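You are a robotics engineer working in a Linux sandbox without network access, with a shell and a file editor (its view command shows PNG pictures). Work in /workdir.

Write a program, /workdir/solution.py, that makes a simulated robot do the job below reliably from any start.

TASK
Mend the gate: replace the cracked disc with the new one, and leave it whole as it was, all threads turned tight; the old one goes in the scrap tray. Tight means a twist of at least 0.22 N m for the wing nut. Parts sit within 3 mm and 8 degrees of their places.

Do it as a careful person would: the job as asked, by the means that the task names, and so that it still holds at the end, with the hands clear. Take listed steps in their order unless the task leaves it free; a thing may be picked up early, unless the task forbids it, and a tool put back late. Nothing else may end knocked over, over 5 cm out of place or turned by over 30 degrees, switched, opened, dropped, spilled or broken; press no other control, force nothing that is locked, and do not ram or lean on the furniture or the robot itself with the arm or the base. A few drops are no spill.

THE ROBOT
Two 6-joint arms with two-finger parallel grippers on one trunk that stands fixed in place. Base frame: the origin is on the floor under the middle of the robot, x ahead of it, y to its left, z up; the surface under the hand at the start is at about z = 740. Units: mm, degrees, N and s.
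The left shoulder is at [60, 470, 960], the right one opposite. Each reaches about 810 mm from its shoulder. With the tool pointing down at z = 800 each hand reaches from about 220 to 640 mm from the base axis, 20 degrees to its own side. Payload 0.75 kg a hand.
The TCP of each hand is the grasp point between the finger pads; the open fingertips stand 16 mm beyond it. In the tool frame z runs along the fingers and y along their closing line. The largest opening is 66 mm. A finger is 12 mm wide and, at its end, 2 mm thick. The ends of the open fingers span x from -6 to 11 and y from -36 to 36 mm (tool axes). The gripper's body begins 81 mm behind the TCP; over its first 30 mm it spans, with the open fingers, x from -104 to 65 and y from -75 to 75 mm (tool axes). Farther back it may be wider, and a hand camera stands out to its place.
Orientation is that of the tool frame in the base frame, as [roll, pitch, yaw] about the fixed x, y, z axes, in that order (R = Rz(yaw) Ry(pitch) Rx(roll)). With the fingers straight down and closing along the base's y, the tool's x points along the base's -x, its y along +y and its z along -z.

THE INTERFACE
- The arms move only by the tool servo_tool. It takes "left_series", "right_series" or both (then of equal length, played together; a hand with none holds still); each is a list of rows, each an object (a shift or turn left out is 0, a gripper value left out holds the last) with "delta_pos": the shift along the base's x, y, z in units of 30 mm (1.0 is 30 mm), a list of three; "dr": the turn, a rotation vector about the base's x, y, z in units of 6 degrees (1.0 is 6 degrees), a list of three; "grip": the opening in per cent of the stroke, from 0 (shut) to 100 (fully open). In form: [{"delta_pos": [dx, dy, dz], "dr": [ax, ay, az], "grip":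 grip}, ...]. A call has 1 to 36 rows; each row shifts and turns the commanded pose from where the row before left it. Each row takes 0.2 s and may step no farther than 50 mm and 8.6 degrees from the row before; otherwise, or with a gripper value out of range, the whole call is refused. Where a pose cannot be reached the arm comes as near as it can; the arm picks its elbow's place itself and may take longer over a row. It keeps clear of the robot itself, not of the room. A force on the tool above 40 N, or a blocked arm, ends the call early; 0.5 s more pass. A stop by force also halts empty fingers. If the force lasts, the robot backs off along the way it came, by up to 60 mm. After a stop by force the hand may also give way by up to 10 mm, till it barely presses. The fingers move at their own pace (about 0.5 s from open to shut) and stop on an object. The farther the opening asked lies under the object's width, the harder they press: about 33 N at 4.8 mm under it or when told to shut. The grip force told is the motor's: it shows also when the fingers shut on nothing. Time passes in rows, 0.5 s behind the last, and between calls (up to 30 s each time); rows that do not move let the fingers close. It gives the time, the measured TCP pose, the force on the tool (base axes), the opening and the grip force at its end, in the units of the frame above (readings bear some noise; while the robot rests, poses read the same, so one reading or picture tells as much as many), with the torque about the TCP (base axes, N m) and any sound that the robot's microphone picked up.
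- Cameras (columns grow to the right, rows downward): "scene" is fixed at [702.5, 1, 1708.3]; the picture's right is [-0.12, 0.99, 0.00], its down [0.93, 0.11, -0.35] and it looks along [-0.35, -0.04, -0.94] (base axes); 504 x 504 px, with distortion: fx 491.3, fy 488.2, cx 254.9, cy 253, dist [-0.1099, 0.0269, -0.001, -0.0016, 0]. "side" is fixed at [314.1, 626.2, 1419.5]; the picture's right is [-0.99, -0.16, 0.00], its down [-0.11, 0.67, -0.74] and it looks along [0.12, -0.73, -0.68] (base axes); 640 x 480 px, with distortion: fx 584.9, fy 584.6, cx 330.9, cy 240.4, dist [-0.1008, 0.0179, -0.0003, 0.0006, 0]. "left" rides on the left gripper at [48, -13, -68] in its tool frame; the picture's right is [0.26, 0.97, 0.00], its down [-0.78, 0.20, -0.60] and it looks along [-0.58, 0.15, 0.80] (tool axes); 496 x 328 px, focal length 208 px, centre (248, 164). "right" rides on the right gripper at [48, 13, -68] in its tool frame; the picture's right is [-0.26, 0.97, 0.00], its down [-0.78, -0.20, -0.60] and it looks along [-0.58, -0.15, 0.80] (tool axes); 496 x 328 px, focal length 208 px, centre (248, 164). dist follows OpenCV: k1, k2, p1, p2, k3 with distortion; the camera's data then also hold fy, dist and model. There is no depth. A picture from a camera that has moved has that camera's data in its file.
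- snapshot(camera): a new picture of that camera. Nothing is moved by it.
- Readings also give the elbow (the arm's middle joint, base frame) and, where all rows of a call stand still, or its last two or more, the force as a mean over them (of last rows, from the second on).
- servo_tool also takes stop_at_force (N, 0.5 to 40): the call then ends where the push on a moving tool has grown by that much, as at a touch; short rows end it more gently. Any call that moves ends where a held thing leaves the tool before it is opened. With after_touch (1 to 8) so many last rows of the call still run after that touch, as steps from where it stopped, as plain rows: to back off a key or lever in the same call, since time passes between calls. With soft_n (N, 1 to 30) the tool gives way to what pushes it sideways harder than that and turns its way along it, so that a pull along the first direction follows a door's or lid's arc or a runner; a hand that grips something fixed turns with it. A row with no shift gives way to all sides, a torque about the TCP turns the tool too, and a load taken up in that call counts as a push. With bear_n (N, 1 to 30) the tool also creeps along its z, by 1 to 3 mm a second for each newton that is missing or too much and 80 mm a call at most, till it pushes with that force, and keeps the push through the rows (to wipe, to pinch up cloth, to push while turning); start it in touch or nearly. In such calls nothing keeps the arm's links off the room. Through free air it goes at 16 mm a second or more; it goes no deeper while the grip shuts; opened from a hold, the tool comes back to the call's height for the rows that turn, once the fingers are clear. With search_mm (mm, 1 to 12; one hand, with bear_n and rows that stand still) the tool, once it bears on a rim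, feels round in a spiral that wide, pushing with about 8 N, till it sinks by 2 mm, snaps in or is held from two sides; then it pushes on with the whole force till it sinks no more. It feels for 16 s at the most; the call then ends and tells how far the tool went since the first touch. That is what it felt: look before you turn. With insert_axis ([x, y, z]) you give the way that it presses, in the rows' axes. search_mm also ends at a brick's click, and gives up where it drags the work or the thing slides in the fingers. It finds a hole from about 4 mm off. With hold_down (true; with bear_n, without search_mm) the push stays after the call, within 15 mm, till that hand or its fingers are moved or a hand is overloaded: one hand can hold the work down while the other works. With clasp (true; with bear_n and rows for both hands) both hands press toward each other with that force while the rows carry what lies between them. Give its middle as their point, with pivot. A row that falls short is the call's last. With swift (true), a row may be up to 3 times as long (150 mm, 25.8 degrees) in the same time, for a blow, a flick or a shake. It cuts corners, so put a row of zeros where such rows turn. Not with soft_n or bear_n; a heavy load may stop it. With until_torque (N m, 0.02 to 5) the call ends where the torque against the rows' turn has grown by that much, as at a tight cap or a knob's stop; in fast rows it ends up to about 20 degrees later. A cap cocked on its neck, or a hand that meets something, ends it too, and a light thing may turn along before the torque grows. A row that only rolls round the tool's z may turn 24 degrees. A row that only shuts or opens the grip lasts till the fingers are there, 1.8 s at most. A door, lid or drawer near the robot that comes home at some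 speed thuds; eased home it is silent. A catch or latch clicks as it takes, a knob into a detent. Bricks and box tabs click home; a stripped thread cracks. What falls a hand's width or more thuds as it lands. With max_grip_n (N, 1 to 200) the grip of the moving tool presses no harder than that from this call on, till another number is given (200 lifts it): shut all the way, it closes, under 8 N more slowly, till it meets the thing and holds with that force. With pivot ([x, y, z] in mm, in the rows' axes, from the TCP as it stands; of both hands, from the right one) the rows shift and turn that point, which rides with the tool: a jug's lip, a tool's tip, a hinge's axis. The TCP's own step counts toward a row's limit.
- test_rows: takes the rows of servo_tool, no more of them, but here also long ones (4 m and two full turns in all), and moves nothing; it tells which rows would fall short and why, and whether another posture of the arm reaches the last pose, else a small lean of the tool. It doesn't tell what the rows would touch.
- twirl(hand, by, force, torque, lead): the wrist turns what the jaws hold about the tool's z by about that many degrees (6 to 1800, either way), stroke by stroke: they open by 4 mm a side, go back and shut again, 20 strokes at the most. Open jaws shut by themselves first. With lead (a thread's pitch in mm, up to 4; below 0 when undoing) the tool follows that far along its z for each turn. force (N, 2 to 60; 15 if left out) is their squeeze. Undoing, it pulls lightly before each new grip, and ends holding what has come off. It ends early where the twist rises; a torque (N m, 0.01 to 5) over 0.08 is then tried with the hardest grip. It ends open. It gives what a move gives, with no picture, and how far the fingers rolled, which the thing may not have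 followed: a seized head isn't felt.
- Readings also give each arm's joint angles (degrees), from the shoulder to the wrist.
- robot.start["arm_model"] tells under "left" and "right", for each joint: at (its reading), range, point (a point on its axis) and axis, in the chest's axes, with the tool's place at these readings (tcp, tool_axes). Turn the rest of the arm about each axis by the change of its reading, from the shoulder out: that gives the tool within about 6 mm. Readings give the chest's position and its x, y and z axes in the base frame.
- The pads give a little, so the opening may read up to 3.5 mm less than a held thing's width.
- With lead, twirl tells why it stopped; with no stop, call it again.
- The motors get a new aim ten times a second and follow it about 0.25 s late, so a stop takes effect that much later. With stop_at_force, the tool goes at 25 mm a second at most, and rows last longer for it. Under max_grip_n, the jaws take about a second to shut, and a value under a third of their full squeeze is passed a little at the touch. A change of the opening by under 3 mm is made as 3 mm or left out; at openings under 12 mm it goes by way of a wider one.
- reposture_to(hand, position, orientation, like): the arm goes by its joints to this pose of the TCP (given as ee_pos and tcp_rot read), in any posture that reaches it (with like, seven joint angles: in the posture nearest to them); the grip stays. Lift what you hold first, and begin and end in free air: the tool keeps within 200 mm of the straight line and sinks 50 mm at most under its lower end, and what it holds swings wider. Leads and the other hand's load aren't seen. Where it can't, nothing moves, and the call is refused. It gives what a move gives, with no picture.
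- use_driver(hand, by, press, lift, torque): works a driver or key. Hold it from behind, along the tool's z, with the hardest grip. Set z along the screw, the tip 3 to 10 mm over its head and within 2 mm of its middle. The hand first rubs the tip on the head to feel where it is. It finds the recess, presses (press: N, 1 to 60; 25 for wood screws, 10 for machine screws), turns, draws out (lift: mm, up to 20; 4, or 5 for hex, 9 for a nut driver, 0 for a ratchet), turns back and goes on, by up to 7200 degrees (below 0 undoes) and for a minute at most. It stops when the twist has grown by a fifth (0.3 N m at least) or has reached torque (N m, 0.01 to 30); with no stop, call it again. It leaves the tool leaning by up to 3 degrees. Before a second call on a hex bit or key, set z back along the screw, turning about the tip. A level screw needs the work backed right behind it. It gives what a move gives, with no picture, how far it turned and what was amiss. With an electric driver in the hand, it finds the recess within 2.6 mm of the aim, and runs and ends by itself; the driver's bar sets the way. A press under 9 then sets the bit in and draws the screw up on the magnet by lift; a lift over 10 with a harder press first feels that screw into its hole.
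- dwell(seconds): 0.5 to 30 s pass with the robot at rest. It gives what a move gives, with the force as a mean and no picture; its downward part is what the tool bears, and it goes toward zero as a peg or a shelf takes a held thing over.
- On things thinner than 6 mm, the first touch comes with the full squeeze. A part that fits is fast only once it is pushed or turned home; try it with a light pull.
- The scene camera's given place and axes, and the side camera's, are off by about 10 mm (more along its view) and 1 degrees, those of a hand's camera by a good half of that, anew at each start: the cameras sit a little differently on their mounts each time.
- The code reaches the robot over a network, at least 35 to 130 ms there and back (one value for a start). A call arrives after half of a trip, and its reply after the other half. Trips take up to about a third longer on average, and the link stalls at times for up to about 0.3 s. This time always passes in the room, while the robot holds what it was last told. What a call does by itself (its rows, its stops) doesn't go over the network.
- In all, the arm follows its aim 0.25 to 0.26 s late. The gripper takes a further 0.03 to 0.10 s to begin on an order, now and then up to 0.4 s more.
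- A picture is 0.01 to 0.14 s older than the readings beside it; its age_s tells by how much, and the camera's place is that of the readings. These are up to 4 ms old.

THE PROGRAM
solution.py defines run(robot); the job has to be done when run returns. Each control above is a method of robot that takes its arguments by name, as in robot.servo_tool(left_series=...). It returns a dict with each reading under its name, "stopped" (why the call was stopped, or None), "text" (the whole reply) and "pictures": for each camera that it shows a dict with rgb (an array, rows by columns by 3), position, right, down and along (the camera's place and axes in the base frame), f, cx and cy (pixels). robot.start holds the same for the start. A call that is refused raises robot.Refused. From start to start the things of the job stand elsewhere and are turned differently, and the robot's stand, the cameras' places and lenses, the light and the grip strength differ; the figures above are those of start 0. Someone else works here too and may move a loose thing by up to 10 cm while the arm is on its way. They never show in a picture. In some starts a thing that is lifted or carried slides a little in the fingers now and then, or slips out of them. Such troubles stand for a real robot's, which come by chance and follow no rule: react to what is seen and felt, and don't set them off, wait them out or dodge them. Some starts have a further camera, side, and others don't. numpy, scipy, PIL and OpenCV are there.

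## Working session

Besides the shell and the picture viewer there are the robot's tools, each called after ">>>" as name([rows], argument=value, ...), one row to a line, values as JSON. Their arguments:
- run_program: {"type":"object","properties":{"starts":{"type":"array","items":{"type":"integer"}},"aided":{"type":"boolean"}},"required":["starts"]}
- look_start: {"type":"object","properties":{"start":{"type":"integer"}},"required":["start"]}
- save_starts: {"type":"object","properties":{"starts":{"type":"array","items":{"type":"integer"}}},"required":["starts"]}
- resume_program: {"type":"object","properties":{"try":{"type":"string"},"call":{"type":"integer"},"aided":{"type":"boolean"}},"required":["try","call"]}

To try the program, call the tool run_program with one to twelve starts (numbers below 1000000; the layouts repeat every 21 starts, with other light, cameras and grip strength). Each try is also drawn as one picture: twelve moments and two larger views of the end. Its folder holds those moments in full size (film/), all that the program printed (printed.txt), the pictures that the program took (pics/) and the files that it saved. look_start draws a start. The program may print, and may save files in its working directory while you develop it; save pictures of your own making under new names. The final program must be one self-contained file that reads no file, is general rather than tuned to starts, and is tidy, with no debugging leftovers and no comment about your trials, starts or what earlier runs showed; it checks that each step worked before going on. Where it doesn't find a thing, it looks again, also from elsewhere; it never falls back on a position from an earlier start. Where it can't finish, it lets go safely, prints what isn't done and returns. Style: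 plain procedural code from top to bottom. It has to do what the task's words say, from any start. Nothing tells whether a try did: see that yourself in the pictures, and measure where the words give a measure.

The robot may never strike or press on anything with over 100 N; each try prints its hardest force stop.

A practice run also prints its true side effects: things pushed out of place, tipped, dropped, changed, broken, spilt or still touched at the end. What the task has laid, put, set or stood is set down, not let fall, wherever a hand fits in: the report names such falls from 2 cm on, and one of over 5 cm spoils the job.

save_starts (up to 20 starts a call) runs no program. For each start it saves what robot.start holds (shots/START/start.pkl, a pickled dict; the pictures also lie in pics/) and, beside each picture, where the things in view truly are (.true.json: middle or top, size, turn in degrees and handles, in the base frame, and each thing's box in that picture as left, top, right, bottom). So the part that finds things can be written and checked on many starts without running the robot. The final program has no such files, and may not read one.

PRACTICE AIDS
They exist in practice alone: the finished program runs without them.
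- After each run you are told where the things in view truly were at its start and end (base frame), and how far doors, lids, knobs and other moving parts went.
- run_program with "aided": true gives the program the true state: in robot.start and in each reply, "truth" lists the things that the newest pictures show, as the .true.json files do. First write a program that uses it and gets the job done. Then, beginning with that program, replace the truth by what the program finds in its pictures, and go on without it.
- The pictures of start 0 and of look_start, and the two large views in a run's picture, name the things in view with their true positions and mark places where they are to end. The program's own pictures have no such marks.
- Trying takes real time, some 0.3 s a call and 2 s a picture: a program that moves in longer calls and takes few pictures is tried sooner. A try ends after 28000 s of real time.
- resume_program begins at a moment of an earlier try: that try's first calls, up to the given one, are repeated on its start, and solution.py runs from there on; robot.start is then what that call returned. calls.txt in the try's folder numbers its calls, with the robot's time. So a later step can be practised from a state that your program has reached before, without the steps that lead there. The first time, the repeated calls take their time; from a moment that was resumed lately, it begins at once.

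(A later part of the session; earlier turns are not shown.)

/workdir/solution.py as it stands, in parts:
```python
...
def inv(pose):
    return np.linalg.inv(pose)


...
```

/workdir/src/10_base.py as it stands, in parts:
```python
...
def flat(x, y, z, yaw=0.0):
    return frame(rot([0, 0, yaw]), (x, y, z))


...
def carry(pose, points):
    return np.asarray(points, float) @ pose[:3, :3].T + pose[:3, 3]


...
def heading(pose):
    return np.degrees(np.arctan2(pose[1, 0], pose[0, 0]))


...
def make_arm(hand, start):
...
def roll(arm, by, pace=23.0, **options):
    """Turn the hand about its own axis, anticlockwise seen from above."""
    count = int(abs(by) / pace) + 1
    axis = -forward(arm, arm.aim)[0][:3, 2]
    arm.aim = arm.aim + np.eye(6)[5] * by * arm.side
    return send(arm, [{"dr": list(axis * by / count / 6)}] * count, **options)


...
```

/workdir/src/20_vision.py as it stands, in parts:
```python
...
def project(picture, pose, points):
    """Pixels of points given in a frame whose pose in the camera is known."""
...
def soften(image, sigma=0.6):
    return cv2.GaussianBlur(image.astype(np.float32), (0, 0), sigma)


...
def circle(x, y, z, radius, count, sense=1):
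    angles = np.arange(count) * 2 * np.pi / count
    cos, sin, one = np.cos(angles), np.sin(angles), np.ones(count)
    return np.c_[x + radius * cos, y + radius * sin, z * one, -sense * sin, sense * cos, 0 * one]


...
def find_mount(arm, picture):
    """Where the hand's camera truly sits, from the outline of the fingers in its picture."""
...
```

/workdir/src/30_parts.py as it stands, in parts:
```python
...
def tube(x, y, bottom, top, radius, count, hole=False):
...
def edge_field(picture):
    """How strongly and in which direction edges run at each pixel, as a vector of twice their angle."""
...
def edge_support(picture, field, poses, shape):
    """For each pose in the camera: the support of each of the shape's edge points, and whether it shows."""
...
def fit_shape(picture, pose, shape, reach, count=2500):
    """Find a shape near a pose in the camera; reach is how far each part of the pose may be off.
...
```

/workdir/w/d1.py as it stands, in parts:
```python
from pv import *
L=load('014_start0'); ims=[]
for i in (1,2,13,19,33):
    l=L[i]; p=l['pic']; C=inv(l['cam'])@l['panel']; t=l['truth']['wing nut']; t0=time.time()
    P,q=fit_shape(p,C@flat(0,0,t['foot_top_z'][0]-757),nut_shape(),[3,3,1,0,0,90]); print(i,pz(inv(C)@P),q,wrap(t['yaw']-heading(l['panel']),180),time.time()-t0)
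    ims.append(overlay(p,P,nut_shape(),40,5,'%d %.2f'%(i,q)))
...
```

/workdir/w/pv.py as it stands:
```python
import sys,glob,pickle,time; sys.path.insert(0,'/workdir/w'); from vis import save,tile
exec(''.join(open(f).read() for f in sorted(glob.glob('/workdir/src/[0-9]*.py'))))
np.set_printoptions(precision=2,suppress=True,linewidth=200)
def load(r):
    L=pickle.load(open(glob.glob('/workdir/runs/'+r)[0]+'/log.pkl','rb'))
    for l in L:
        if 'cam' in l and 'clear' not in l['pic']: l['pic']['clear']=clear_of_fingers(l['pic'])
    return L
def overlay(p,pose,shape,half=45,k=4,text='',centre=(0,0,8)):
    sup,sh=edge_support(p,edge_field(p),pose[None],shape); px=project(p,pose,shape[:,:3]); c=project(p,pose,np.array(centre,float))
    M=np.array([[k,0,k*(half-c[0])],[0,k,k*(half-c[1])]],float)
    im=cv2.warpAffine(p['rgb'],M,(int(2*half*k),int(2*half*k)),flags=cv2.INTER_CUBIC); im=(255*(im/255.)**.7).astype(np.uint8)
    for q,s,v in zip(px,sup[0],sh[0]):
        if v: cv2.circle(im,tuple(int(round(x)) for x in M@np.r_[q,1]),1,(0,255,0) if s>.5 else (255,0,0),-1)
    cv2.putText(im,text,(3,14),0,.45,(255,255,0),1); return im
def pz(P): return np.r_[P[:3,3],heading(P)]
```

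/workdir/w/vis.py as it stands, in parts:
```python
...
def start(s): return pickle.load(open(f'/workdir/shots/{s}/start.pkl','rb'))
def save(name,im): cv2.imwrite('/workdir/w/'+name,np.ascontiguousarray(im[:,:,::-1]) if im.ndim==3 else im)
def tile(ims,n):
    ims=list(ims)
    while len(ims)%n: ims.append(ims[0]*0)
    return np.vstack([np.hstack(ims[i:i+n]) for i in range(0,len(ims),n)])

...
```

View /workdir/w/m.png

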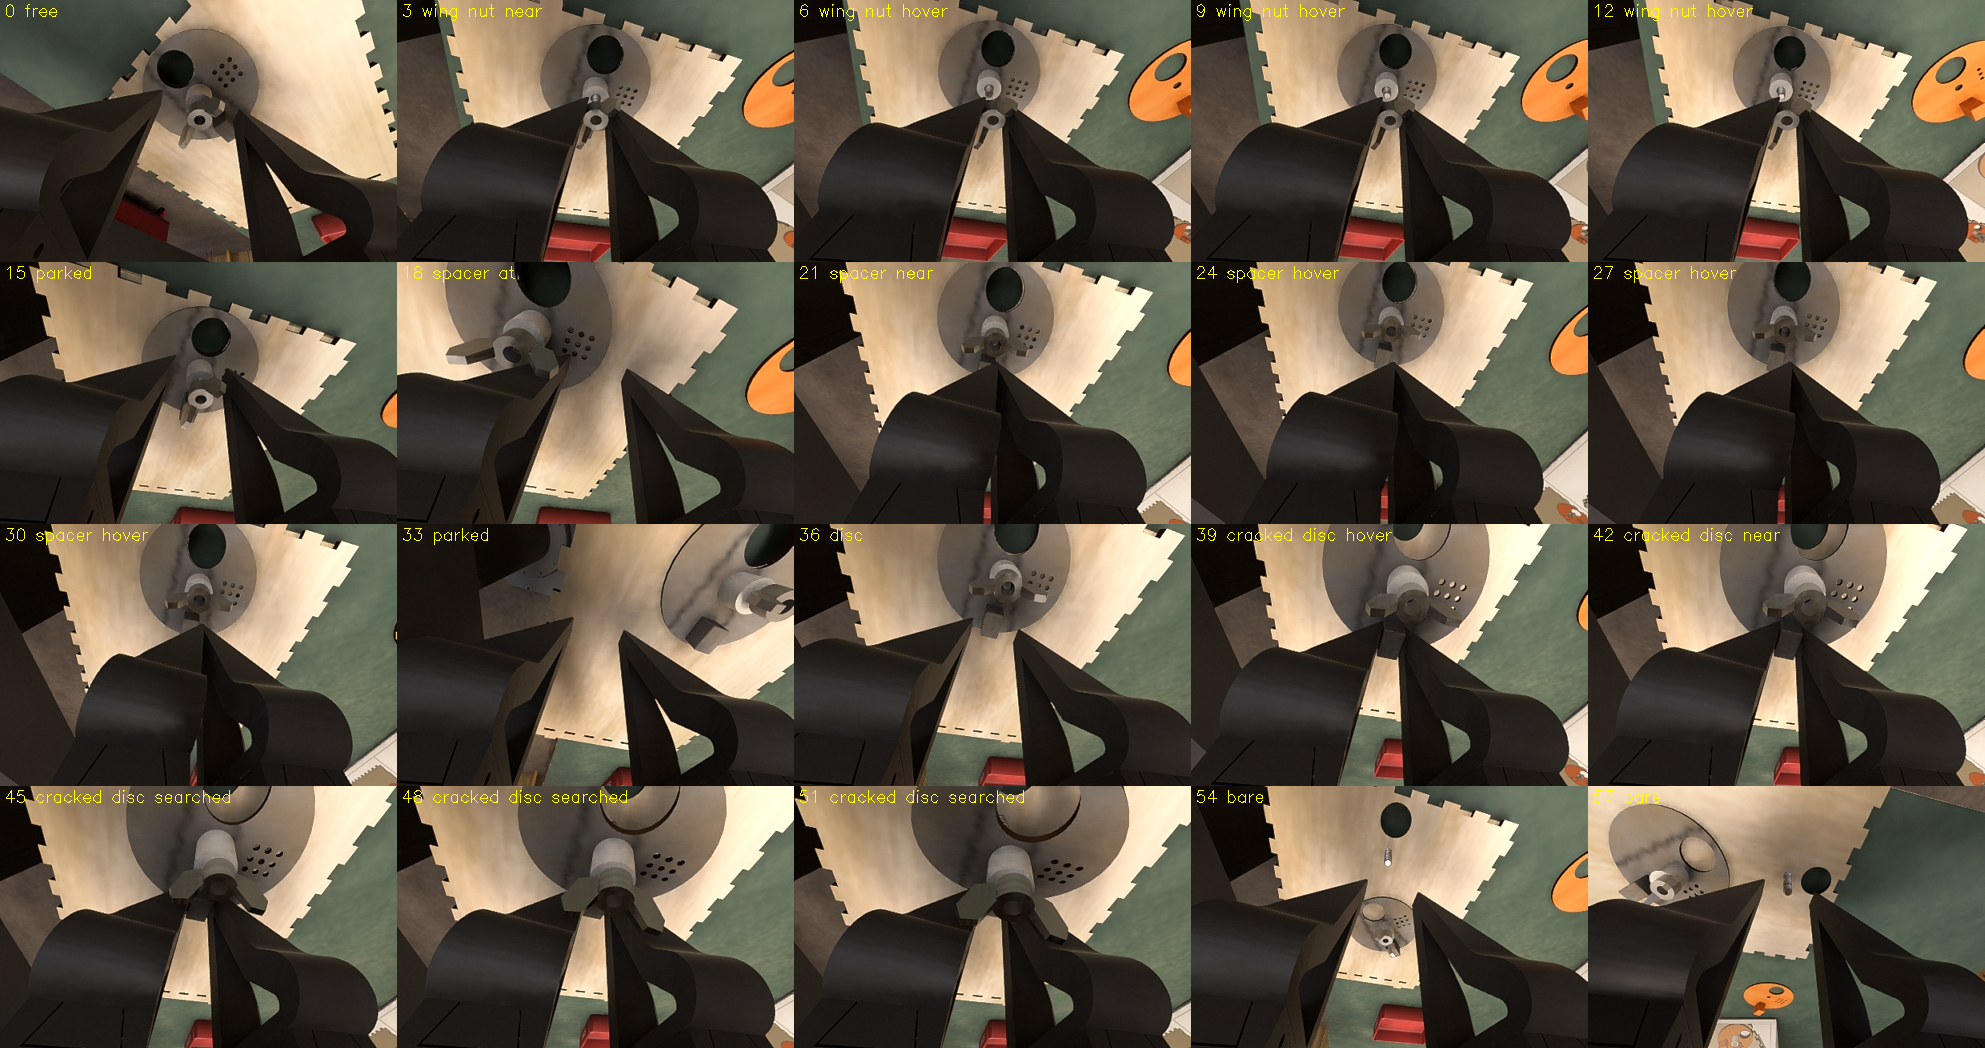

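```bash
cd /workdir; cat > w/d2.py <<'E'
from pv import *
L=load('015_start1'); ims=[]
for i,c in ((18,(130,105)),(0,(250,150)),(36,(265,85)),(48,(270,145)),(3,(248,150)),(57,(90,125))):
    p=L[i]['pic']; k=4.5; half=70
    M=np.array([[k,0,k*(half-c[0])],[0,k,k*(half-c[1])]],float)
    im=cv2.warpAffine(p['rgb'],M,(int(2*half*k),int(2*half*k)),flags=cv2.INTER_CUBIC); ims.append((255*(im/255.)**.6).astype(np.uint8))
save('m.png',tile(ims,3))
E
cd w; python d2.py
```

```text
(no output)
```

View /workdir/w/m.png

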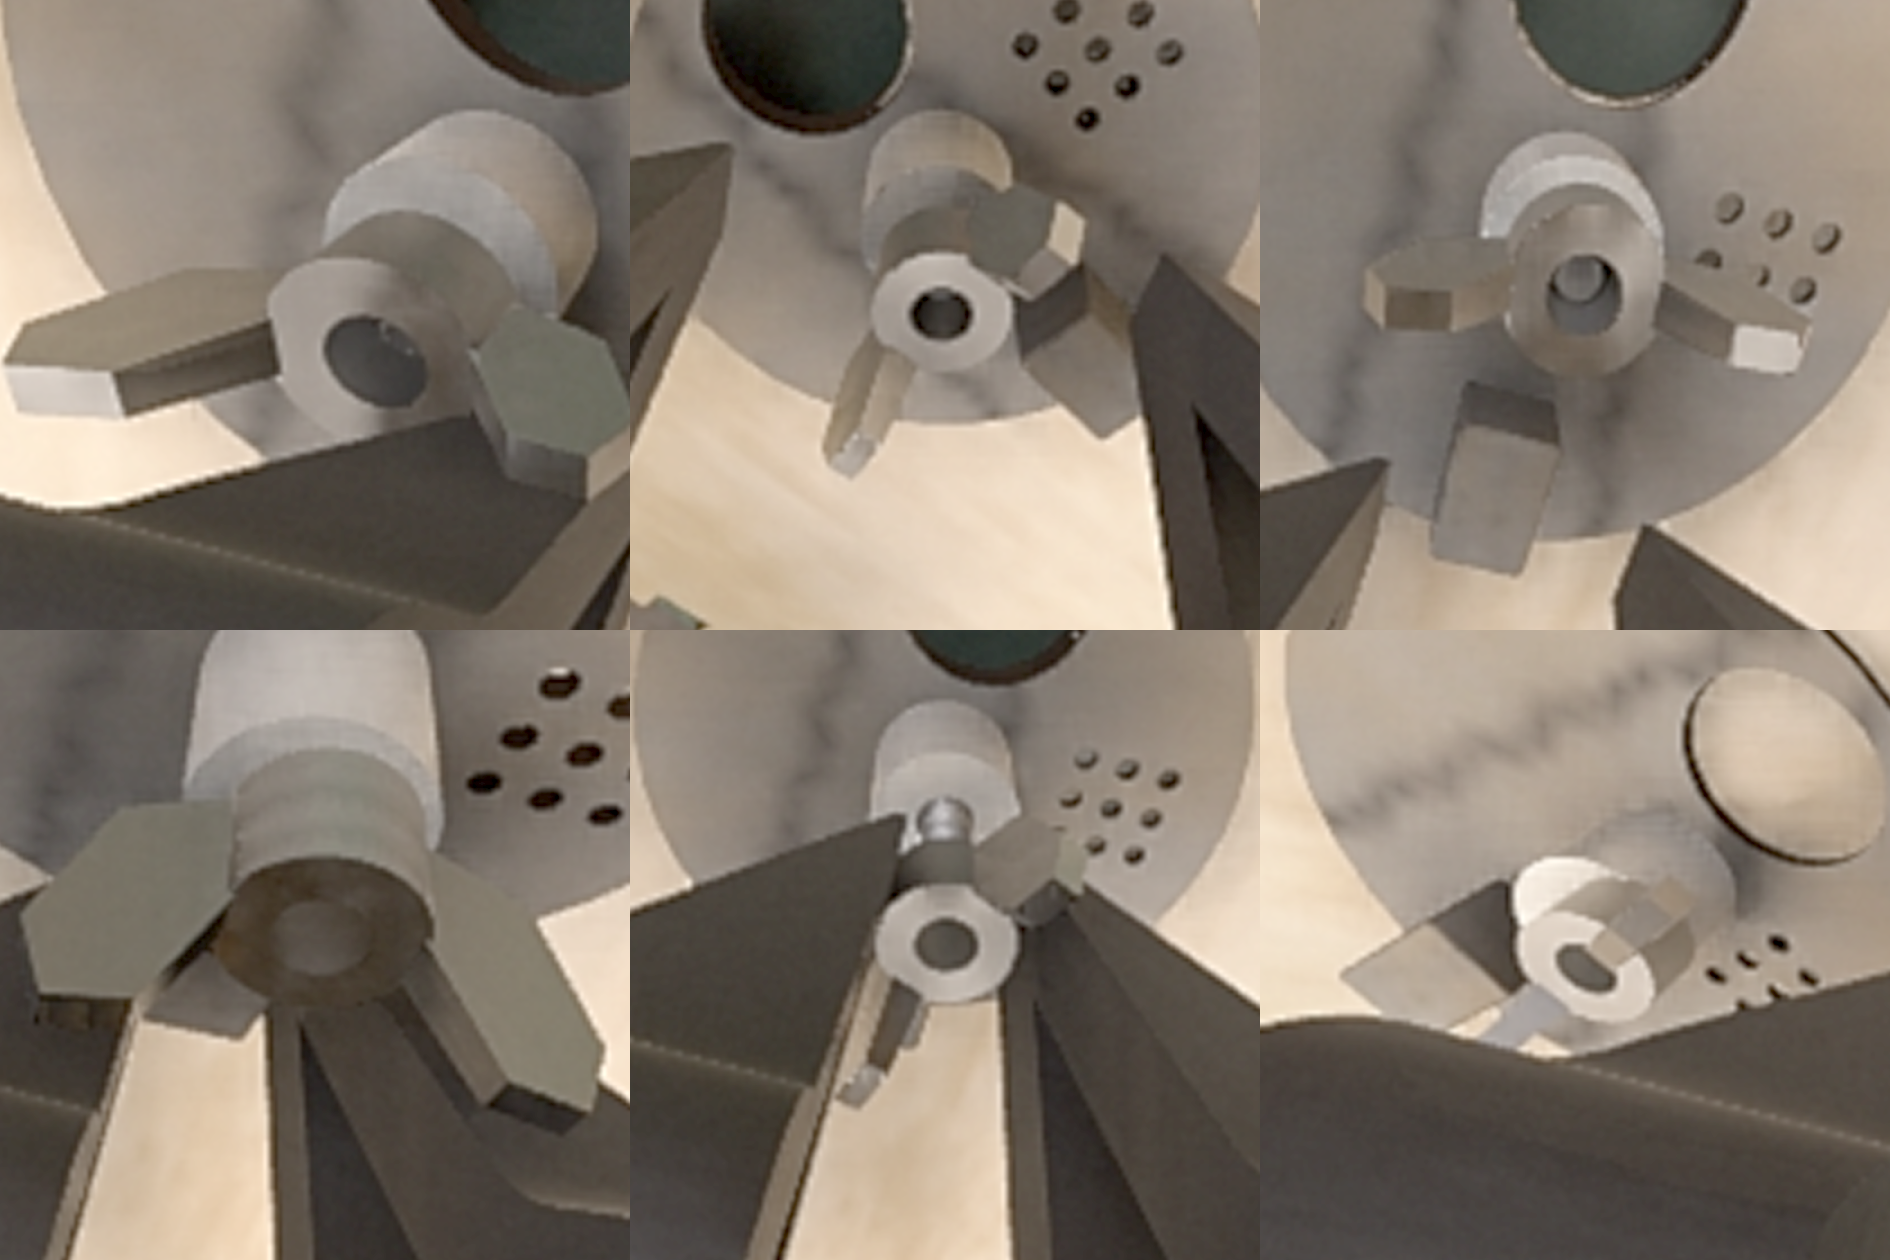

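```bash
cd /workdir; cat > w/d3.py <<'E'
from pv import *
from scipy.optimize import minimize
def prism(corners, thickness, counts=None):
    """profile in x,z anticlockwise"""
    c=np.array([(x,0,z) for x,z in corners],float); side=np.array([0,1.,0]); rows=[]
    ways=np.roll(c,-1,0)-c; lengths=np.linalg.norm(ways,axis=1); ways=ways/lengths[:,None]; outs=np.cross(side,ways)
    for k in range(len(c)):
        n=counts[k] if counts else max(1,round(lengths[k]/1.5)-1)
        for s in (1,-1):
            rows+=[[*(c[k]+ways[k]*lengths[k]*(i+1)/(n+1)+s*side*thickness/2),*ways[k],*(s*side),*outs[k],0] for i in range(n)]
            if k: rows.append([*(c[k]+s*side*thickness/6),*side,*outs[k],*outs[k-1],0])
    return np.array(rows)
def nshape(x):
    r,hole,h,th=x[:4]; c=x[4:].reshape(-1,2)
    one=prism(c,th,[4,5,3,3,6,0][:len(c)] if len(c)==6 else None)
    two=one*np.r_[np.tile([-1,-1,1],4),1]
    return np.vstack([tube(0,0,0,h,r,28)[:,:] if True else 0,tube(0,0,0,h,hole,20,True),one,two])
x=np.array([7,3,10,3.2, 6.8,2, 13,4, 18,13, 17,20, 12,20, 6.8,10],float)
V=[]
L=load('014_start0')
for i,l in enumerate(L):
    if 'cam' in l and 'wing nut' in l['truth'] and l['truth']['wing nut']['tilt']<3: V.append(l)
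L=load('015_start1')
V+=[L[i] for i in (0,2,3,6,15,16,17,18,21,24,27,36)]
print(len(V))
V=V[::2]+V[-7:]
PS=[]
for l in V:
    p=l['pic']; C=inv(l['cam'])@l['panel']; t=l['truth']['wing nut']; c=carry(inv(l['panel']),t['centre'])
    if np.hypot(*c[:2])<4: c[:2]=0
    P,q=fit_shape(p,C@flat(c[0],c[1],t['foot_top_z'][0]-757,t['yaw']-heading(l['panel'])),nshape(x),[3,3,1,2,2,6]); PS.append(P); print(pz(inv(C)@P),q)
for it in range(4):
    F=[soften(edge_field(l['pic']),[1.5,1,.6,.4][it]) for l in V]
    def score(x):
        sh=nshape(x); return -sum(edge_support(l['pic'],f,P[None],sh)[0].sum() for l,f,P in zip(V,F,PS))
    for sweep in range(2):
      for k in range(len(x)):
        if k in (2,4,14): ds=np.arange(-.4,.41,.2)*(k==2)
        else: ds=np.arange(-4,5)*[.6,.3,.15,.1][it]*(.3 if k<4 else 1)
        ss=[score(x+np.eye(len(x))[k]*d) for d in ds]; x=x+np.eye(len(x))[k]*ds[np.argmin(ss)]
    print(x,score(x))
    PS=[fit_shape(l['pic'],P,nshape(x),[.6,.6,.6,1,1,4],800)[0] for l,P in zip(V,PS)]
save('m.png',tile([overlay(l['pic'],P,nshape(x),45,4) for l,P in list(zip(V,PS))[-20:]],5))
E
cd w; time python d3.py
```

```text
45
[-0.22  0.82 18.51  0.37] 1.0145178369645278
[ 0.24  0.06 18.    0.33] 0.9744531653904561
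[  3.63  -1.49  18.31 118.49] 0.23854445251326736
[  0.74  -0.33  20.07 -69.66] 0.5405612064320321
[ -0.05  -0.89  21.22 108.23] 0.5175890345044385
[  0.15  -0.65  22.64 -69.38] 0.4865531448998736
[  0.02  -1.06  21.63 112.11] 0.4738179500569646
[  0.54  -1.64  23.76 -75.44] 0.5738249311450266
[  4.34   1.84  24.   103.85] 0.49250988364022813
[  1.58  -1.06  25.97 -75.47] 0.5189444157516697
[ -0.13  -0.11  23.96 104.06] 0.5484311809614756
[  1.19  -0.86  24.63 -74.47] 0.47913972834892143
[ -3.12  -0.13  23.   110.98] 0.5000845172774718
[  2.63   0.77  24.53 -71.78] 0.6729904010634643
[ -2.03   0.04  24.76 110.26] 0.5583472267547044
[  3.74  -1.95  24.   -69.24] 0.27930882611755287
[  0.13   0.09  24.99 107.02] 1.2993020239544628
[ -4.99 -10.16  50.2  -28.92] 0.34068651703499364
[ -3.7   -9.14  46.   -28.73] 0.29321997068037053
[-11.31 -76.61  24.   -20.75] 0.17154371056411416
[ -4.58 -12.47  24.03 -73.34] 0.20413771231915742
[ -1.23 -12.94  24.94 -83.85] 0.18697661375250538
[ -4.32 -12.96  24.17 -75.52] 0.20352208630748872
[-11.31 -76.61  24.   -20.75] 0.17154371056411416
[-12.19 -42.91  26.   -95.55] 0.1695533148800581
[ -4.58 -12.47  24.03 -73.34] 0.20413771231915742
[  0.2  -11.42  25.73 -75.26] 0.19320561183522436
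[ -1.23 -12.94  24.94 -83.85] 0.18697661375250538
[ -1.69 -16.3   24.   -81.21] 0.19927048799868383
[ -4.32 -12.96  24.17 -75.52] 0.20352208630748872
[ 6.64  3.18 10.    3.2   6.8   1.4  13.    4.   18.6  14.8  17.   19.4  10.2  19.4   6.8  10.  ] -644.0449190276655
[ 6.64  3.18 10.    3.2   6.8   1.4  13.    4.   18.6  14.8  17.   19.4  10.5  19.4   6.8  10.  ] -990.9473472340579
[ 6.68  3.27 10.    3.2   6.8   1.4  13.    4.   18.6  14.8  17.   19.4  10.5  19.4   6.8  10.  ] -1318.982012609681
[ 6.68  3.3  10.    3.2   6.8   1.4  13.    4.   18.6  14.8  17.   19.4  10.5  19.4   6.8  10.  ] -1556.7953183059847
real	0m29.940s
user	0m49.681s
sys	0m0.759s
```

View /workdir/w/m.png

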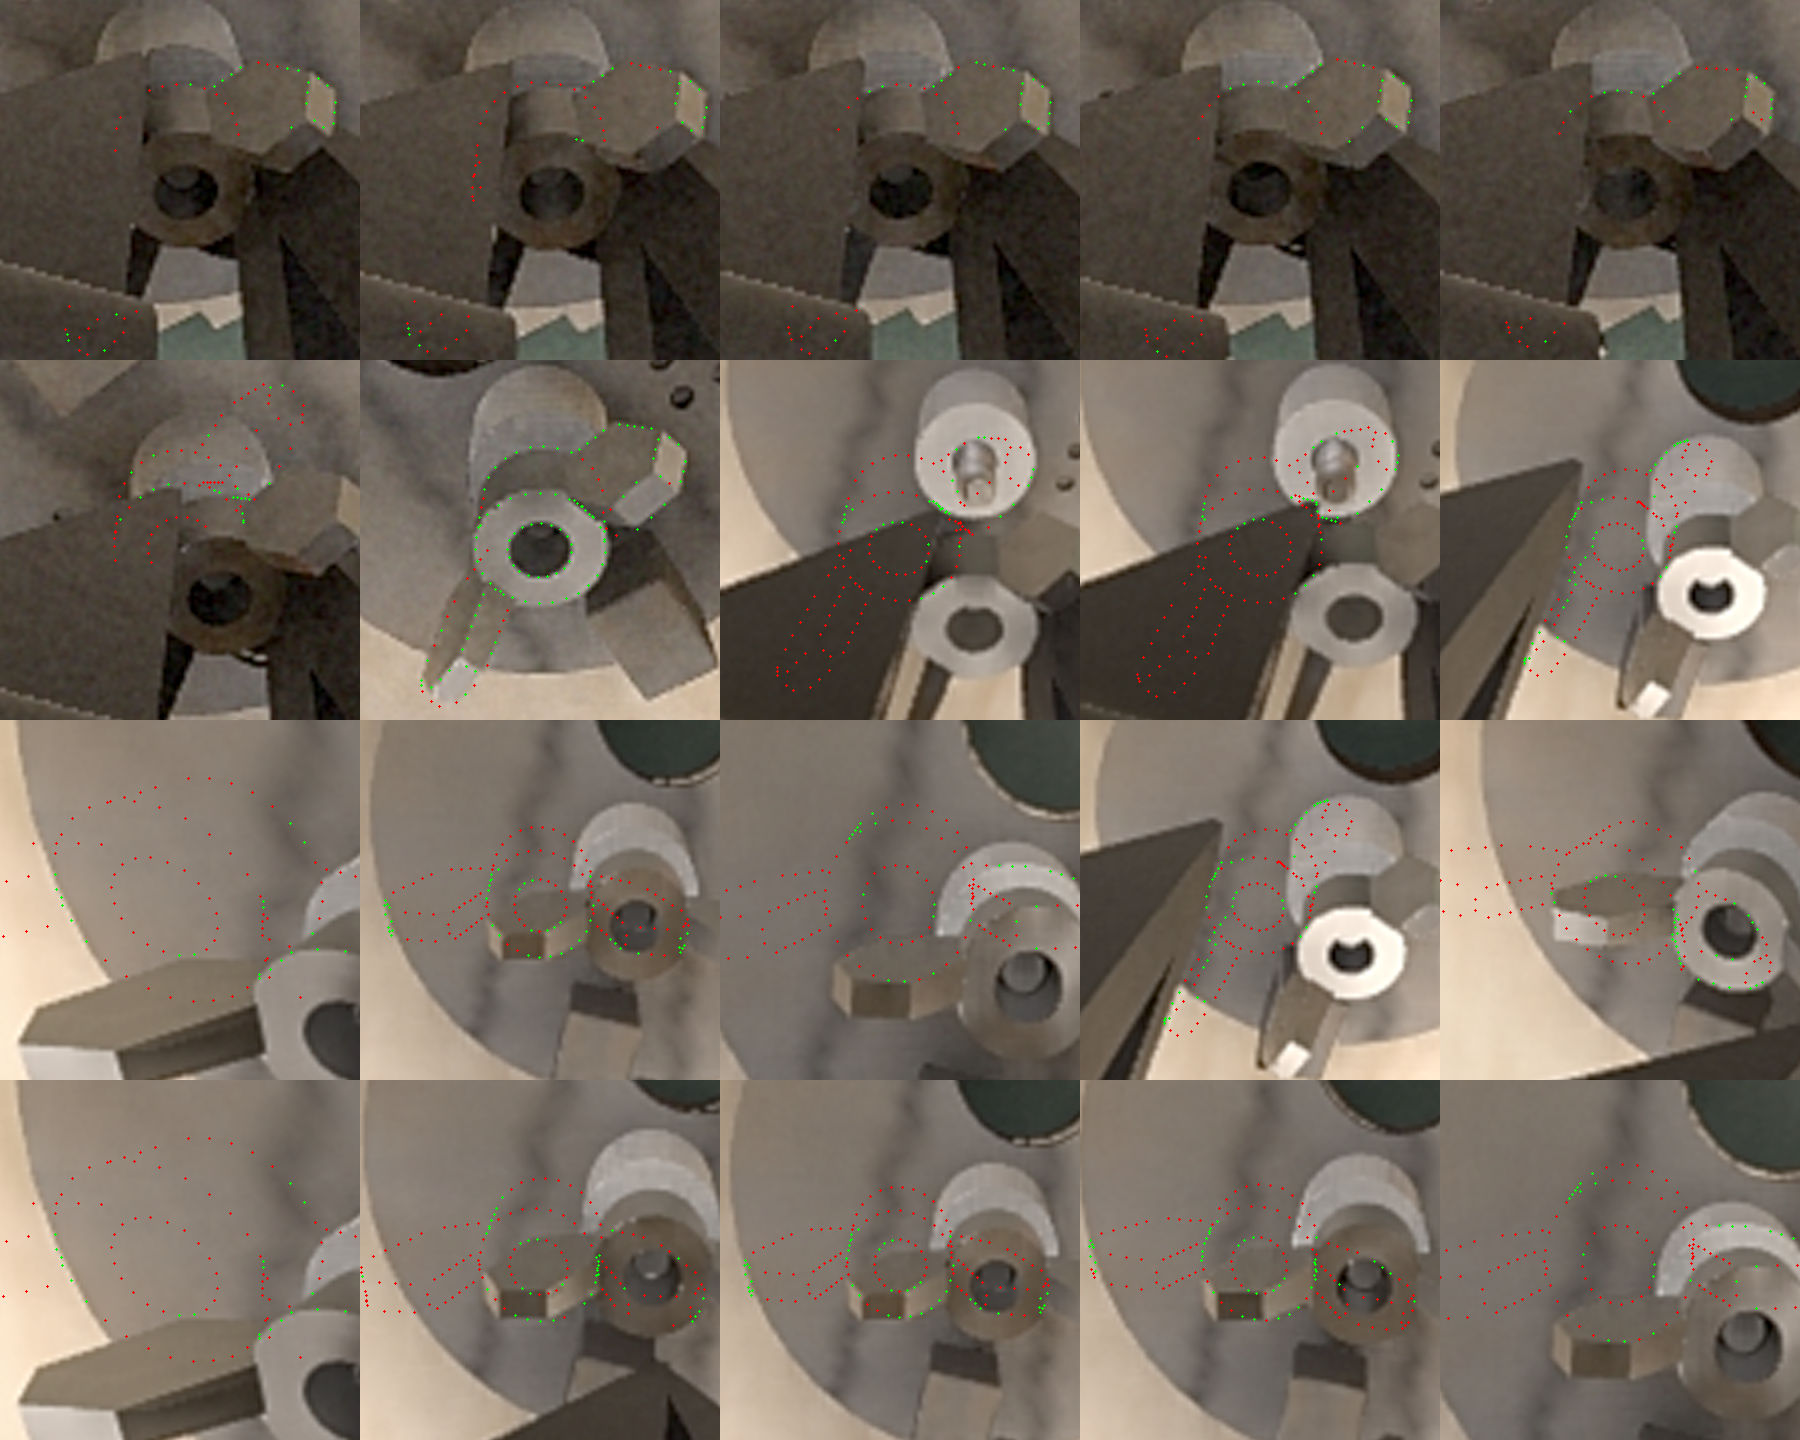

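```bash
cd /workdir/w; python - <<'E'
s=open('d3.py').read()
s=s.replace("x=np.array([7,3,10,3.2, 6.8,2, 13,4, 18,13, 17,20, 12,20, 6.8,10],float)","x=np.array([6.8,3.2,10,3.2, 6.8,1.4, 13,4, 18,14.8, 16.5,20, 11,20, 6.8,10],float)")
s=s.replace("V=V[::2]+V[-7:]","V=V[:3]+V[-12:]")
s=s.replace("    if np.hypot(*c[:2])<4: c[:2]=0\n","    c[:2]=0\n    l['pic']['clear'][:]=np.maximum(l['pic']['clear'],0)\n")
s=s.replace("[3,3,1,2,2,6]","[4,4,1.5,2,2,8]")
open('d3.py','w').write(s)
E
time python d3.py
```

```text
45
[-0.48  0.57 19.76  0.69] 1.1057656846059771
[-0.27 -0.1  18.9   0.39] 1.1193846571016037
[ 0.29  0.15 17.79  0.59] 1.1490356880080366
[ -0.07   0.44  25.45 -81.26] 1.4112729888259046
[  1.55   0.25  51.18 -22.01] 1.342925723576166
[  1.73   0.02  32.59 -23.92] 1.338693296661675
[  2.24   3.3   45.75 -20.95] 1.3250978010148307
[ -2.13   5.22  26.37 -18.23] 0.668725542097461
[  1.5   -4.95  23.5  -14.53] 0.5387400392396584
[  3.99   0.7   26.5  -93.92] 0.1645353516287082
[  0.07  -0.11  24.03 -80.05] 1.3505560686793832
[  0.19   0.18  23.56 -80.14] 1.155602732565032
[ -0.98  -1.11  24.44 -79.88] 1.1107631669710885
[ -2.13  -4.38  23.52 -79.59] 0.9745086543175012
[  0.05   0.27  23.94 -81.47] 1.0610242662351541
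[ 6.8  3.2 10.2  3.2  6.8  0.8 14.8  5.2 18.  14.8 16.5 20.  11.  20.   6.8 10. ] -1055.672154421524
[ 6.89  3.2  10.2   3.2   6.8   0.5  14.8   5.2  18.   14.8  16.5  19.7  11.   19.7   6.8  10.6 ] -1438.278907564405
[ 6.89  3.25 10.2   3.2   6.8   0.35 14.8   5.2  18.   14.8  16.35 19.85 11.   19.55  6.8  10.6 ] -1870.3998529715134
[ 6.95  3.27 10.2   3.2   6.8   0.05 14.8   5.3  18.   14.8  16.35 19.95 11.   19.45  6.8  10.6 ] -2173.7305728716433
real	0m17.318s
user	0m27.332s
sys	0m0.525s
```

View /workdir/w/m.png

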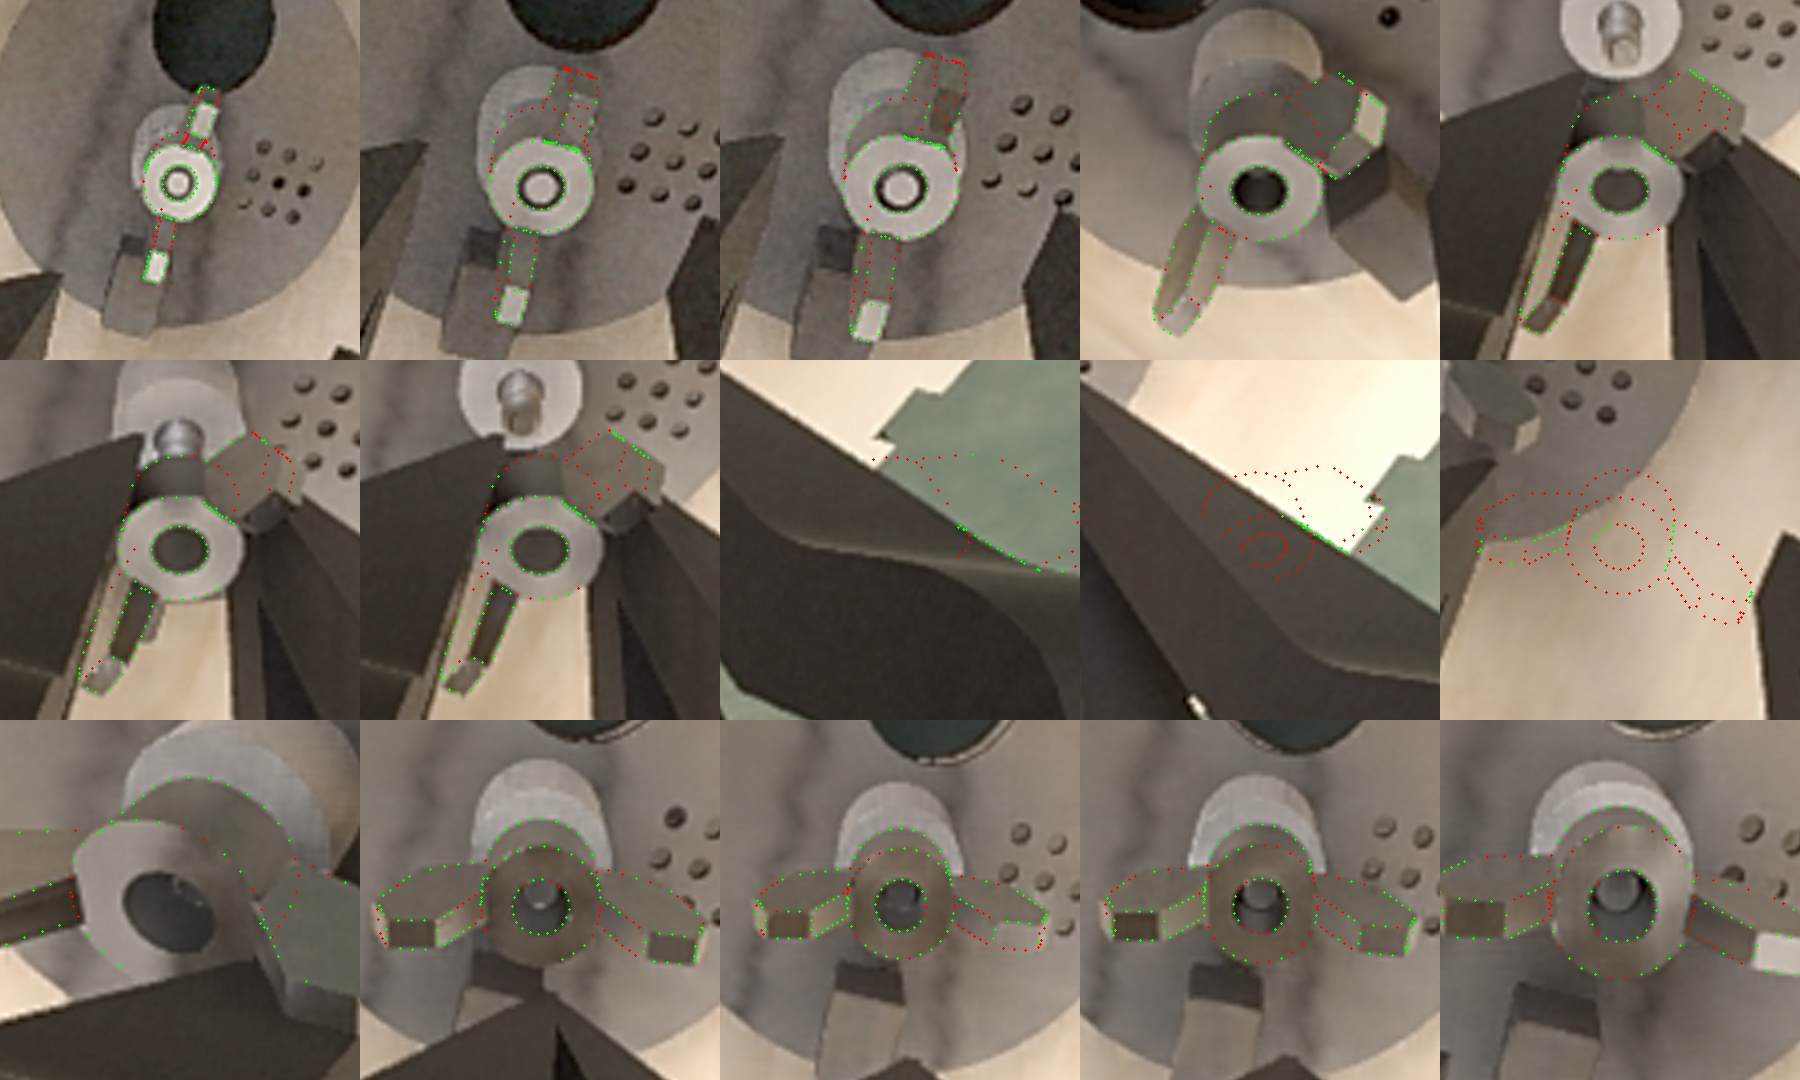

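```bash
cd /workdir/w; cat > d4.py <<'E'
from pv import *
L=load('015_start1'); L2=load('014_start0')
def hull(p,mount,gap):
    out=[]
    for s in (1,-1):
        pts=[(8.3,2,16),(6.1,-.2,16),(-1.4,-.2,16),(-1.4,2,16),(13.5,13.2,-10),(8,-.2,-10),(-23,4,-44),(-23,22,-44),(22,26,-24),(24,60,-50),(14,10,-50),(-30,60,-70),(-30,8,-70)]
        pts=(np.array(pts)+[0,gap/2,0])*[1,s,1]
        out.append(project(p,inv(mount),pts))
    return out
ims=[]
for l in (L[0],L[3],L[18],L[21],L[54],L2[1]):
    p=l['pic']; im=cv2.resize((255*(p['rgb']/255.)**.5).astype(np.uint8),None,fx=1.3,fy=1.3)
    for h in hull(p,l['mount'],l['gap']):
        for i,q in enumerate(h): cv2.putText(im,str(i),tuple(int(v) for v in np.clip(q*1.3,-999,999)),0,.4,(255,255,0)); cv2.circle(im,tuple(int(v) for v in np.clip(q*1.3,-999,999)),2,(255,0,0),-1)
        cv2.polylines(im,[cv2.convexHull(np.round(h*1.3).astype(np.int32))],True,(0,255,0))
    cv2.putText(im,str(l['gap']),(5,20),0,.6,(255,255,0)); ims.append(im)
save('m.png',tile(ims,3))
E
python d4.py
```

```text
(no output)
```

View /workdir/w/m.png

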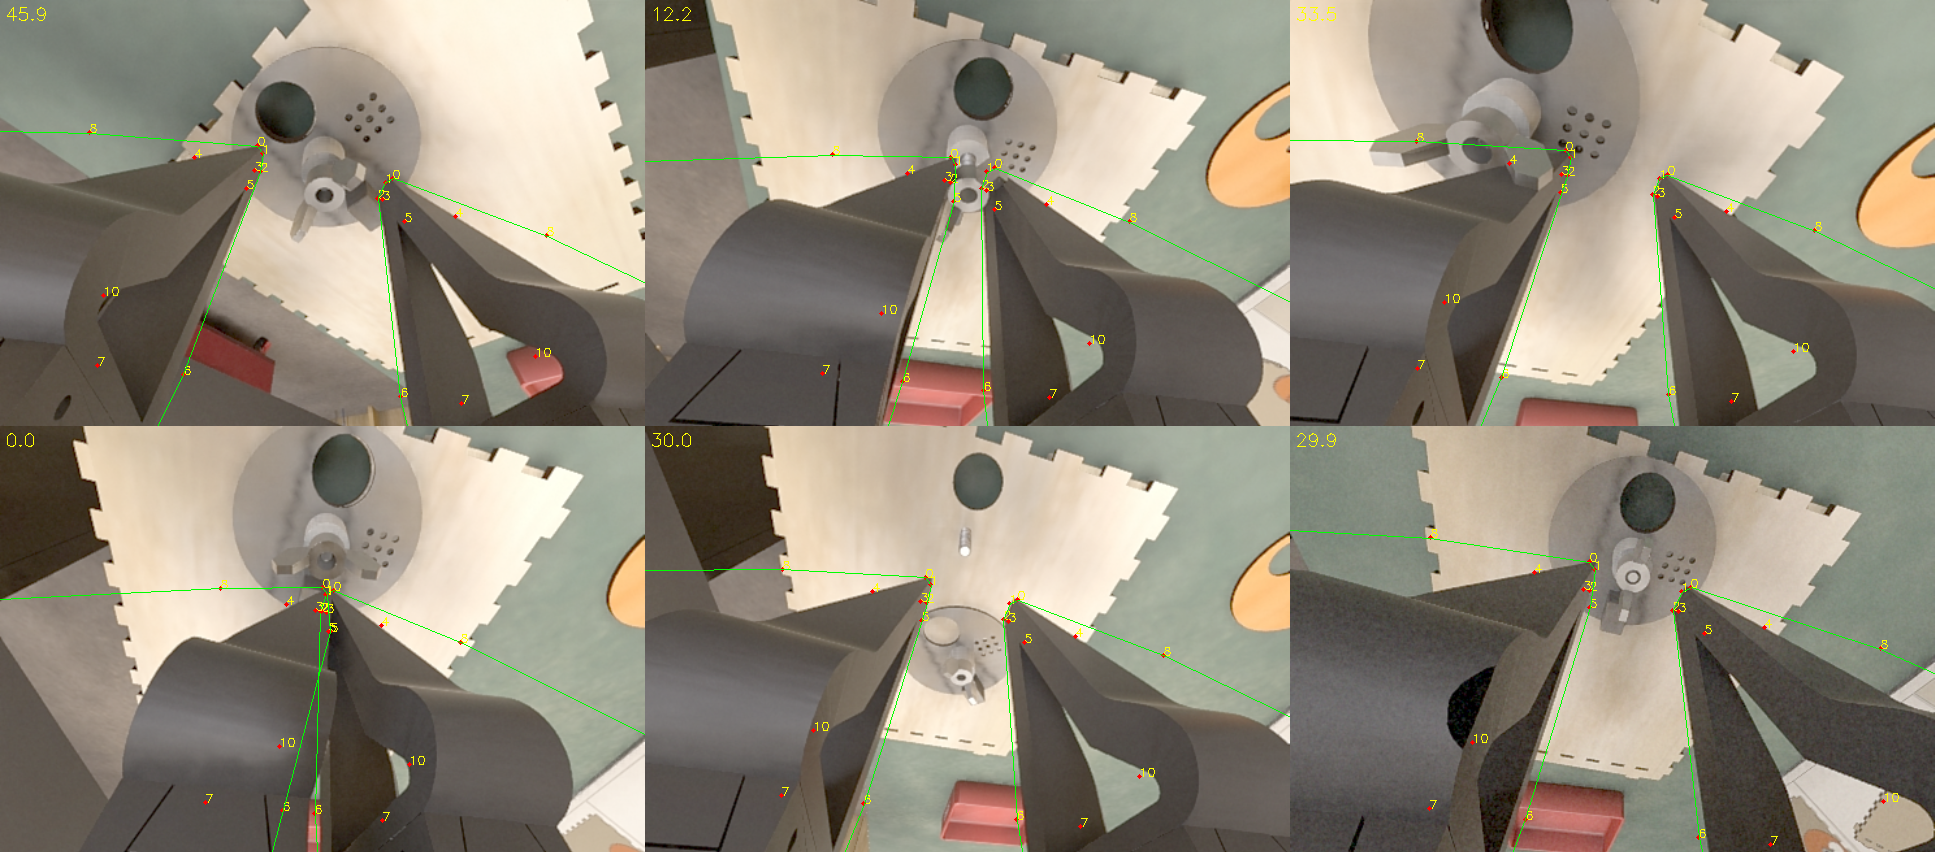

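```bash
cd /workdir/w; python - <<'E'
s=open('d4.py').read()
a=s.index("        pts=[(8.3"); b=s.index("        pts=(np")
s=s[:a]+"        pts=[(-1.4,-.2,16),(6.1,-.2,16),(8.3,2,16),(16,18.4,-22),(16,150,-22),(-40,150,-60),(-29,4,-60),(-12,-.2,-14)]\n"+s[b:]
s=s.replace("cv2.convexHull(np.round(h*1.3).astype(np.int32))","np.round(h*1.3).astype(np.int32)").replace("hull(p,l['mount'],l['gap'])","hull(p,l['mount'],l['gap']+(3 if 5<l['gap']<20 else 0))")
s=s.replace("(L[0],L[3],L[18],L[21],L[54],L2[1])","(L[0],L[3],L[42],L[21],L[54],dict(pic=st['pictures']['right'],mount=find_mount(make_arm('right',st),st['pictures']['right'])[0],gap=66))").replace("ims=[]","ims=[]; from vis import start; st=start(3)")
open('d4.py','w').write(s)
E
python d4.py
```

```text
(no output)
```

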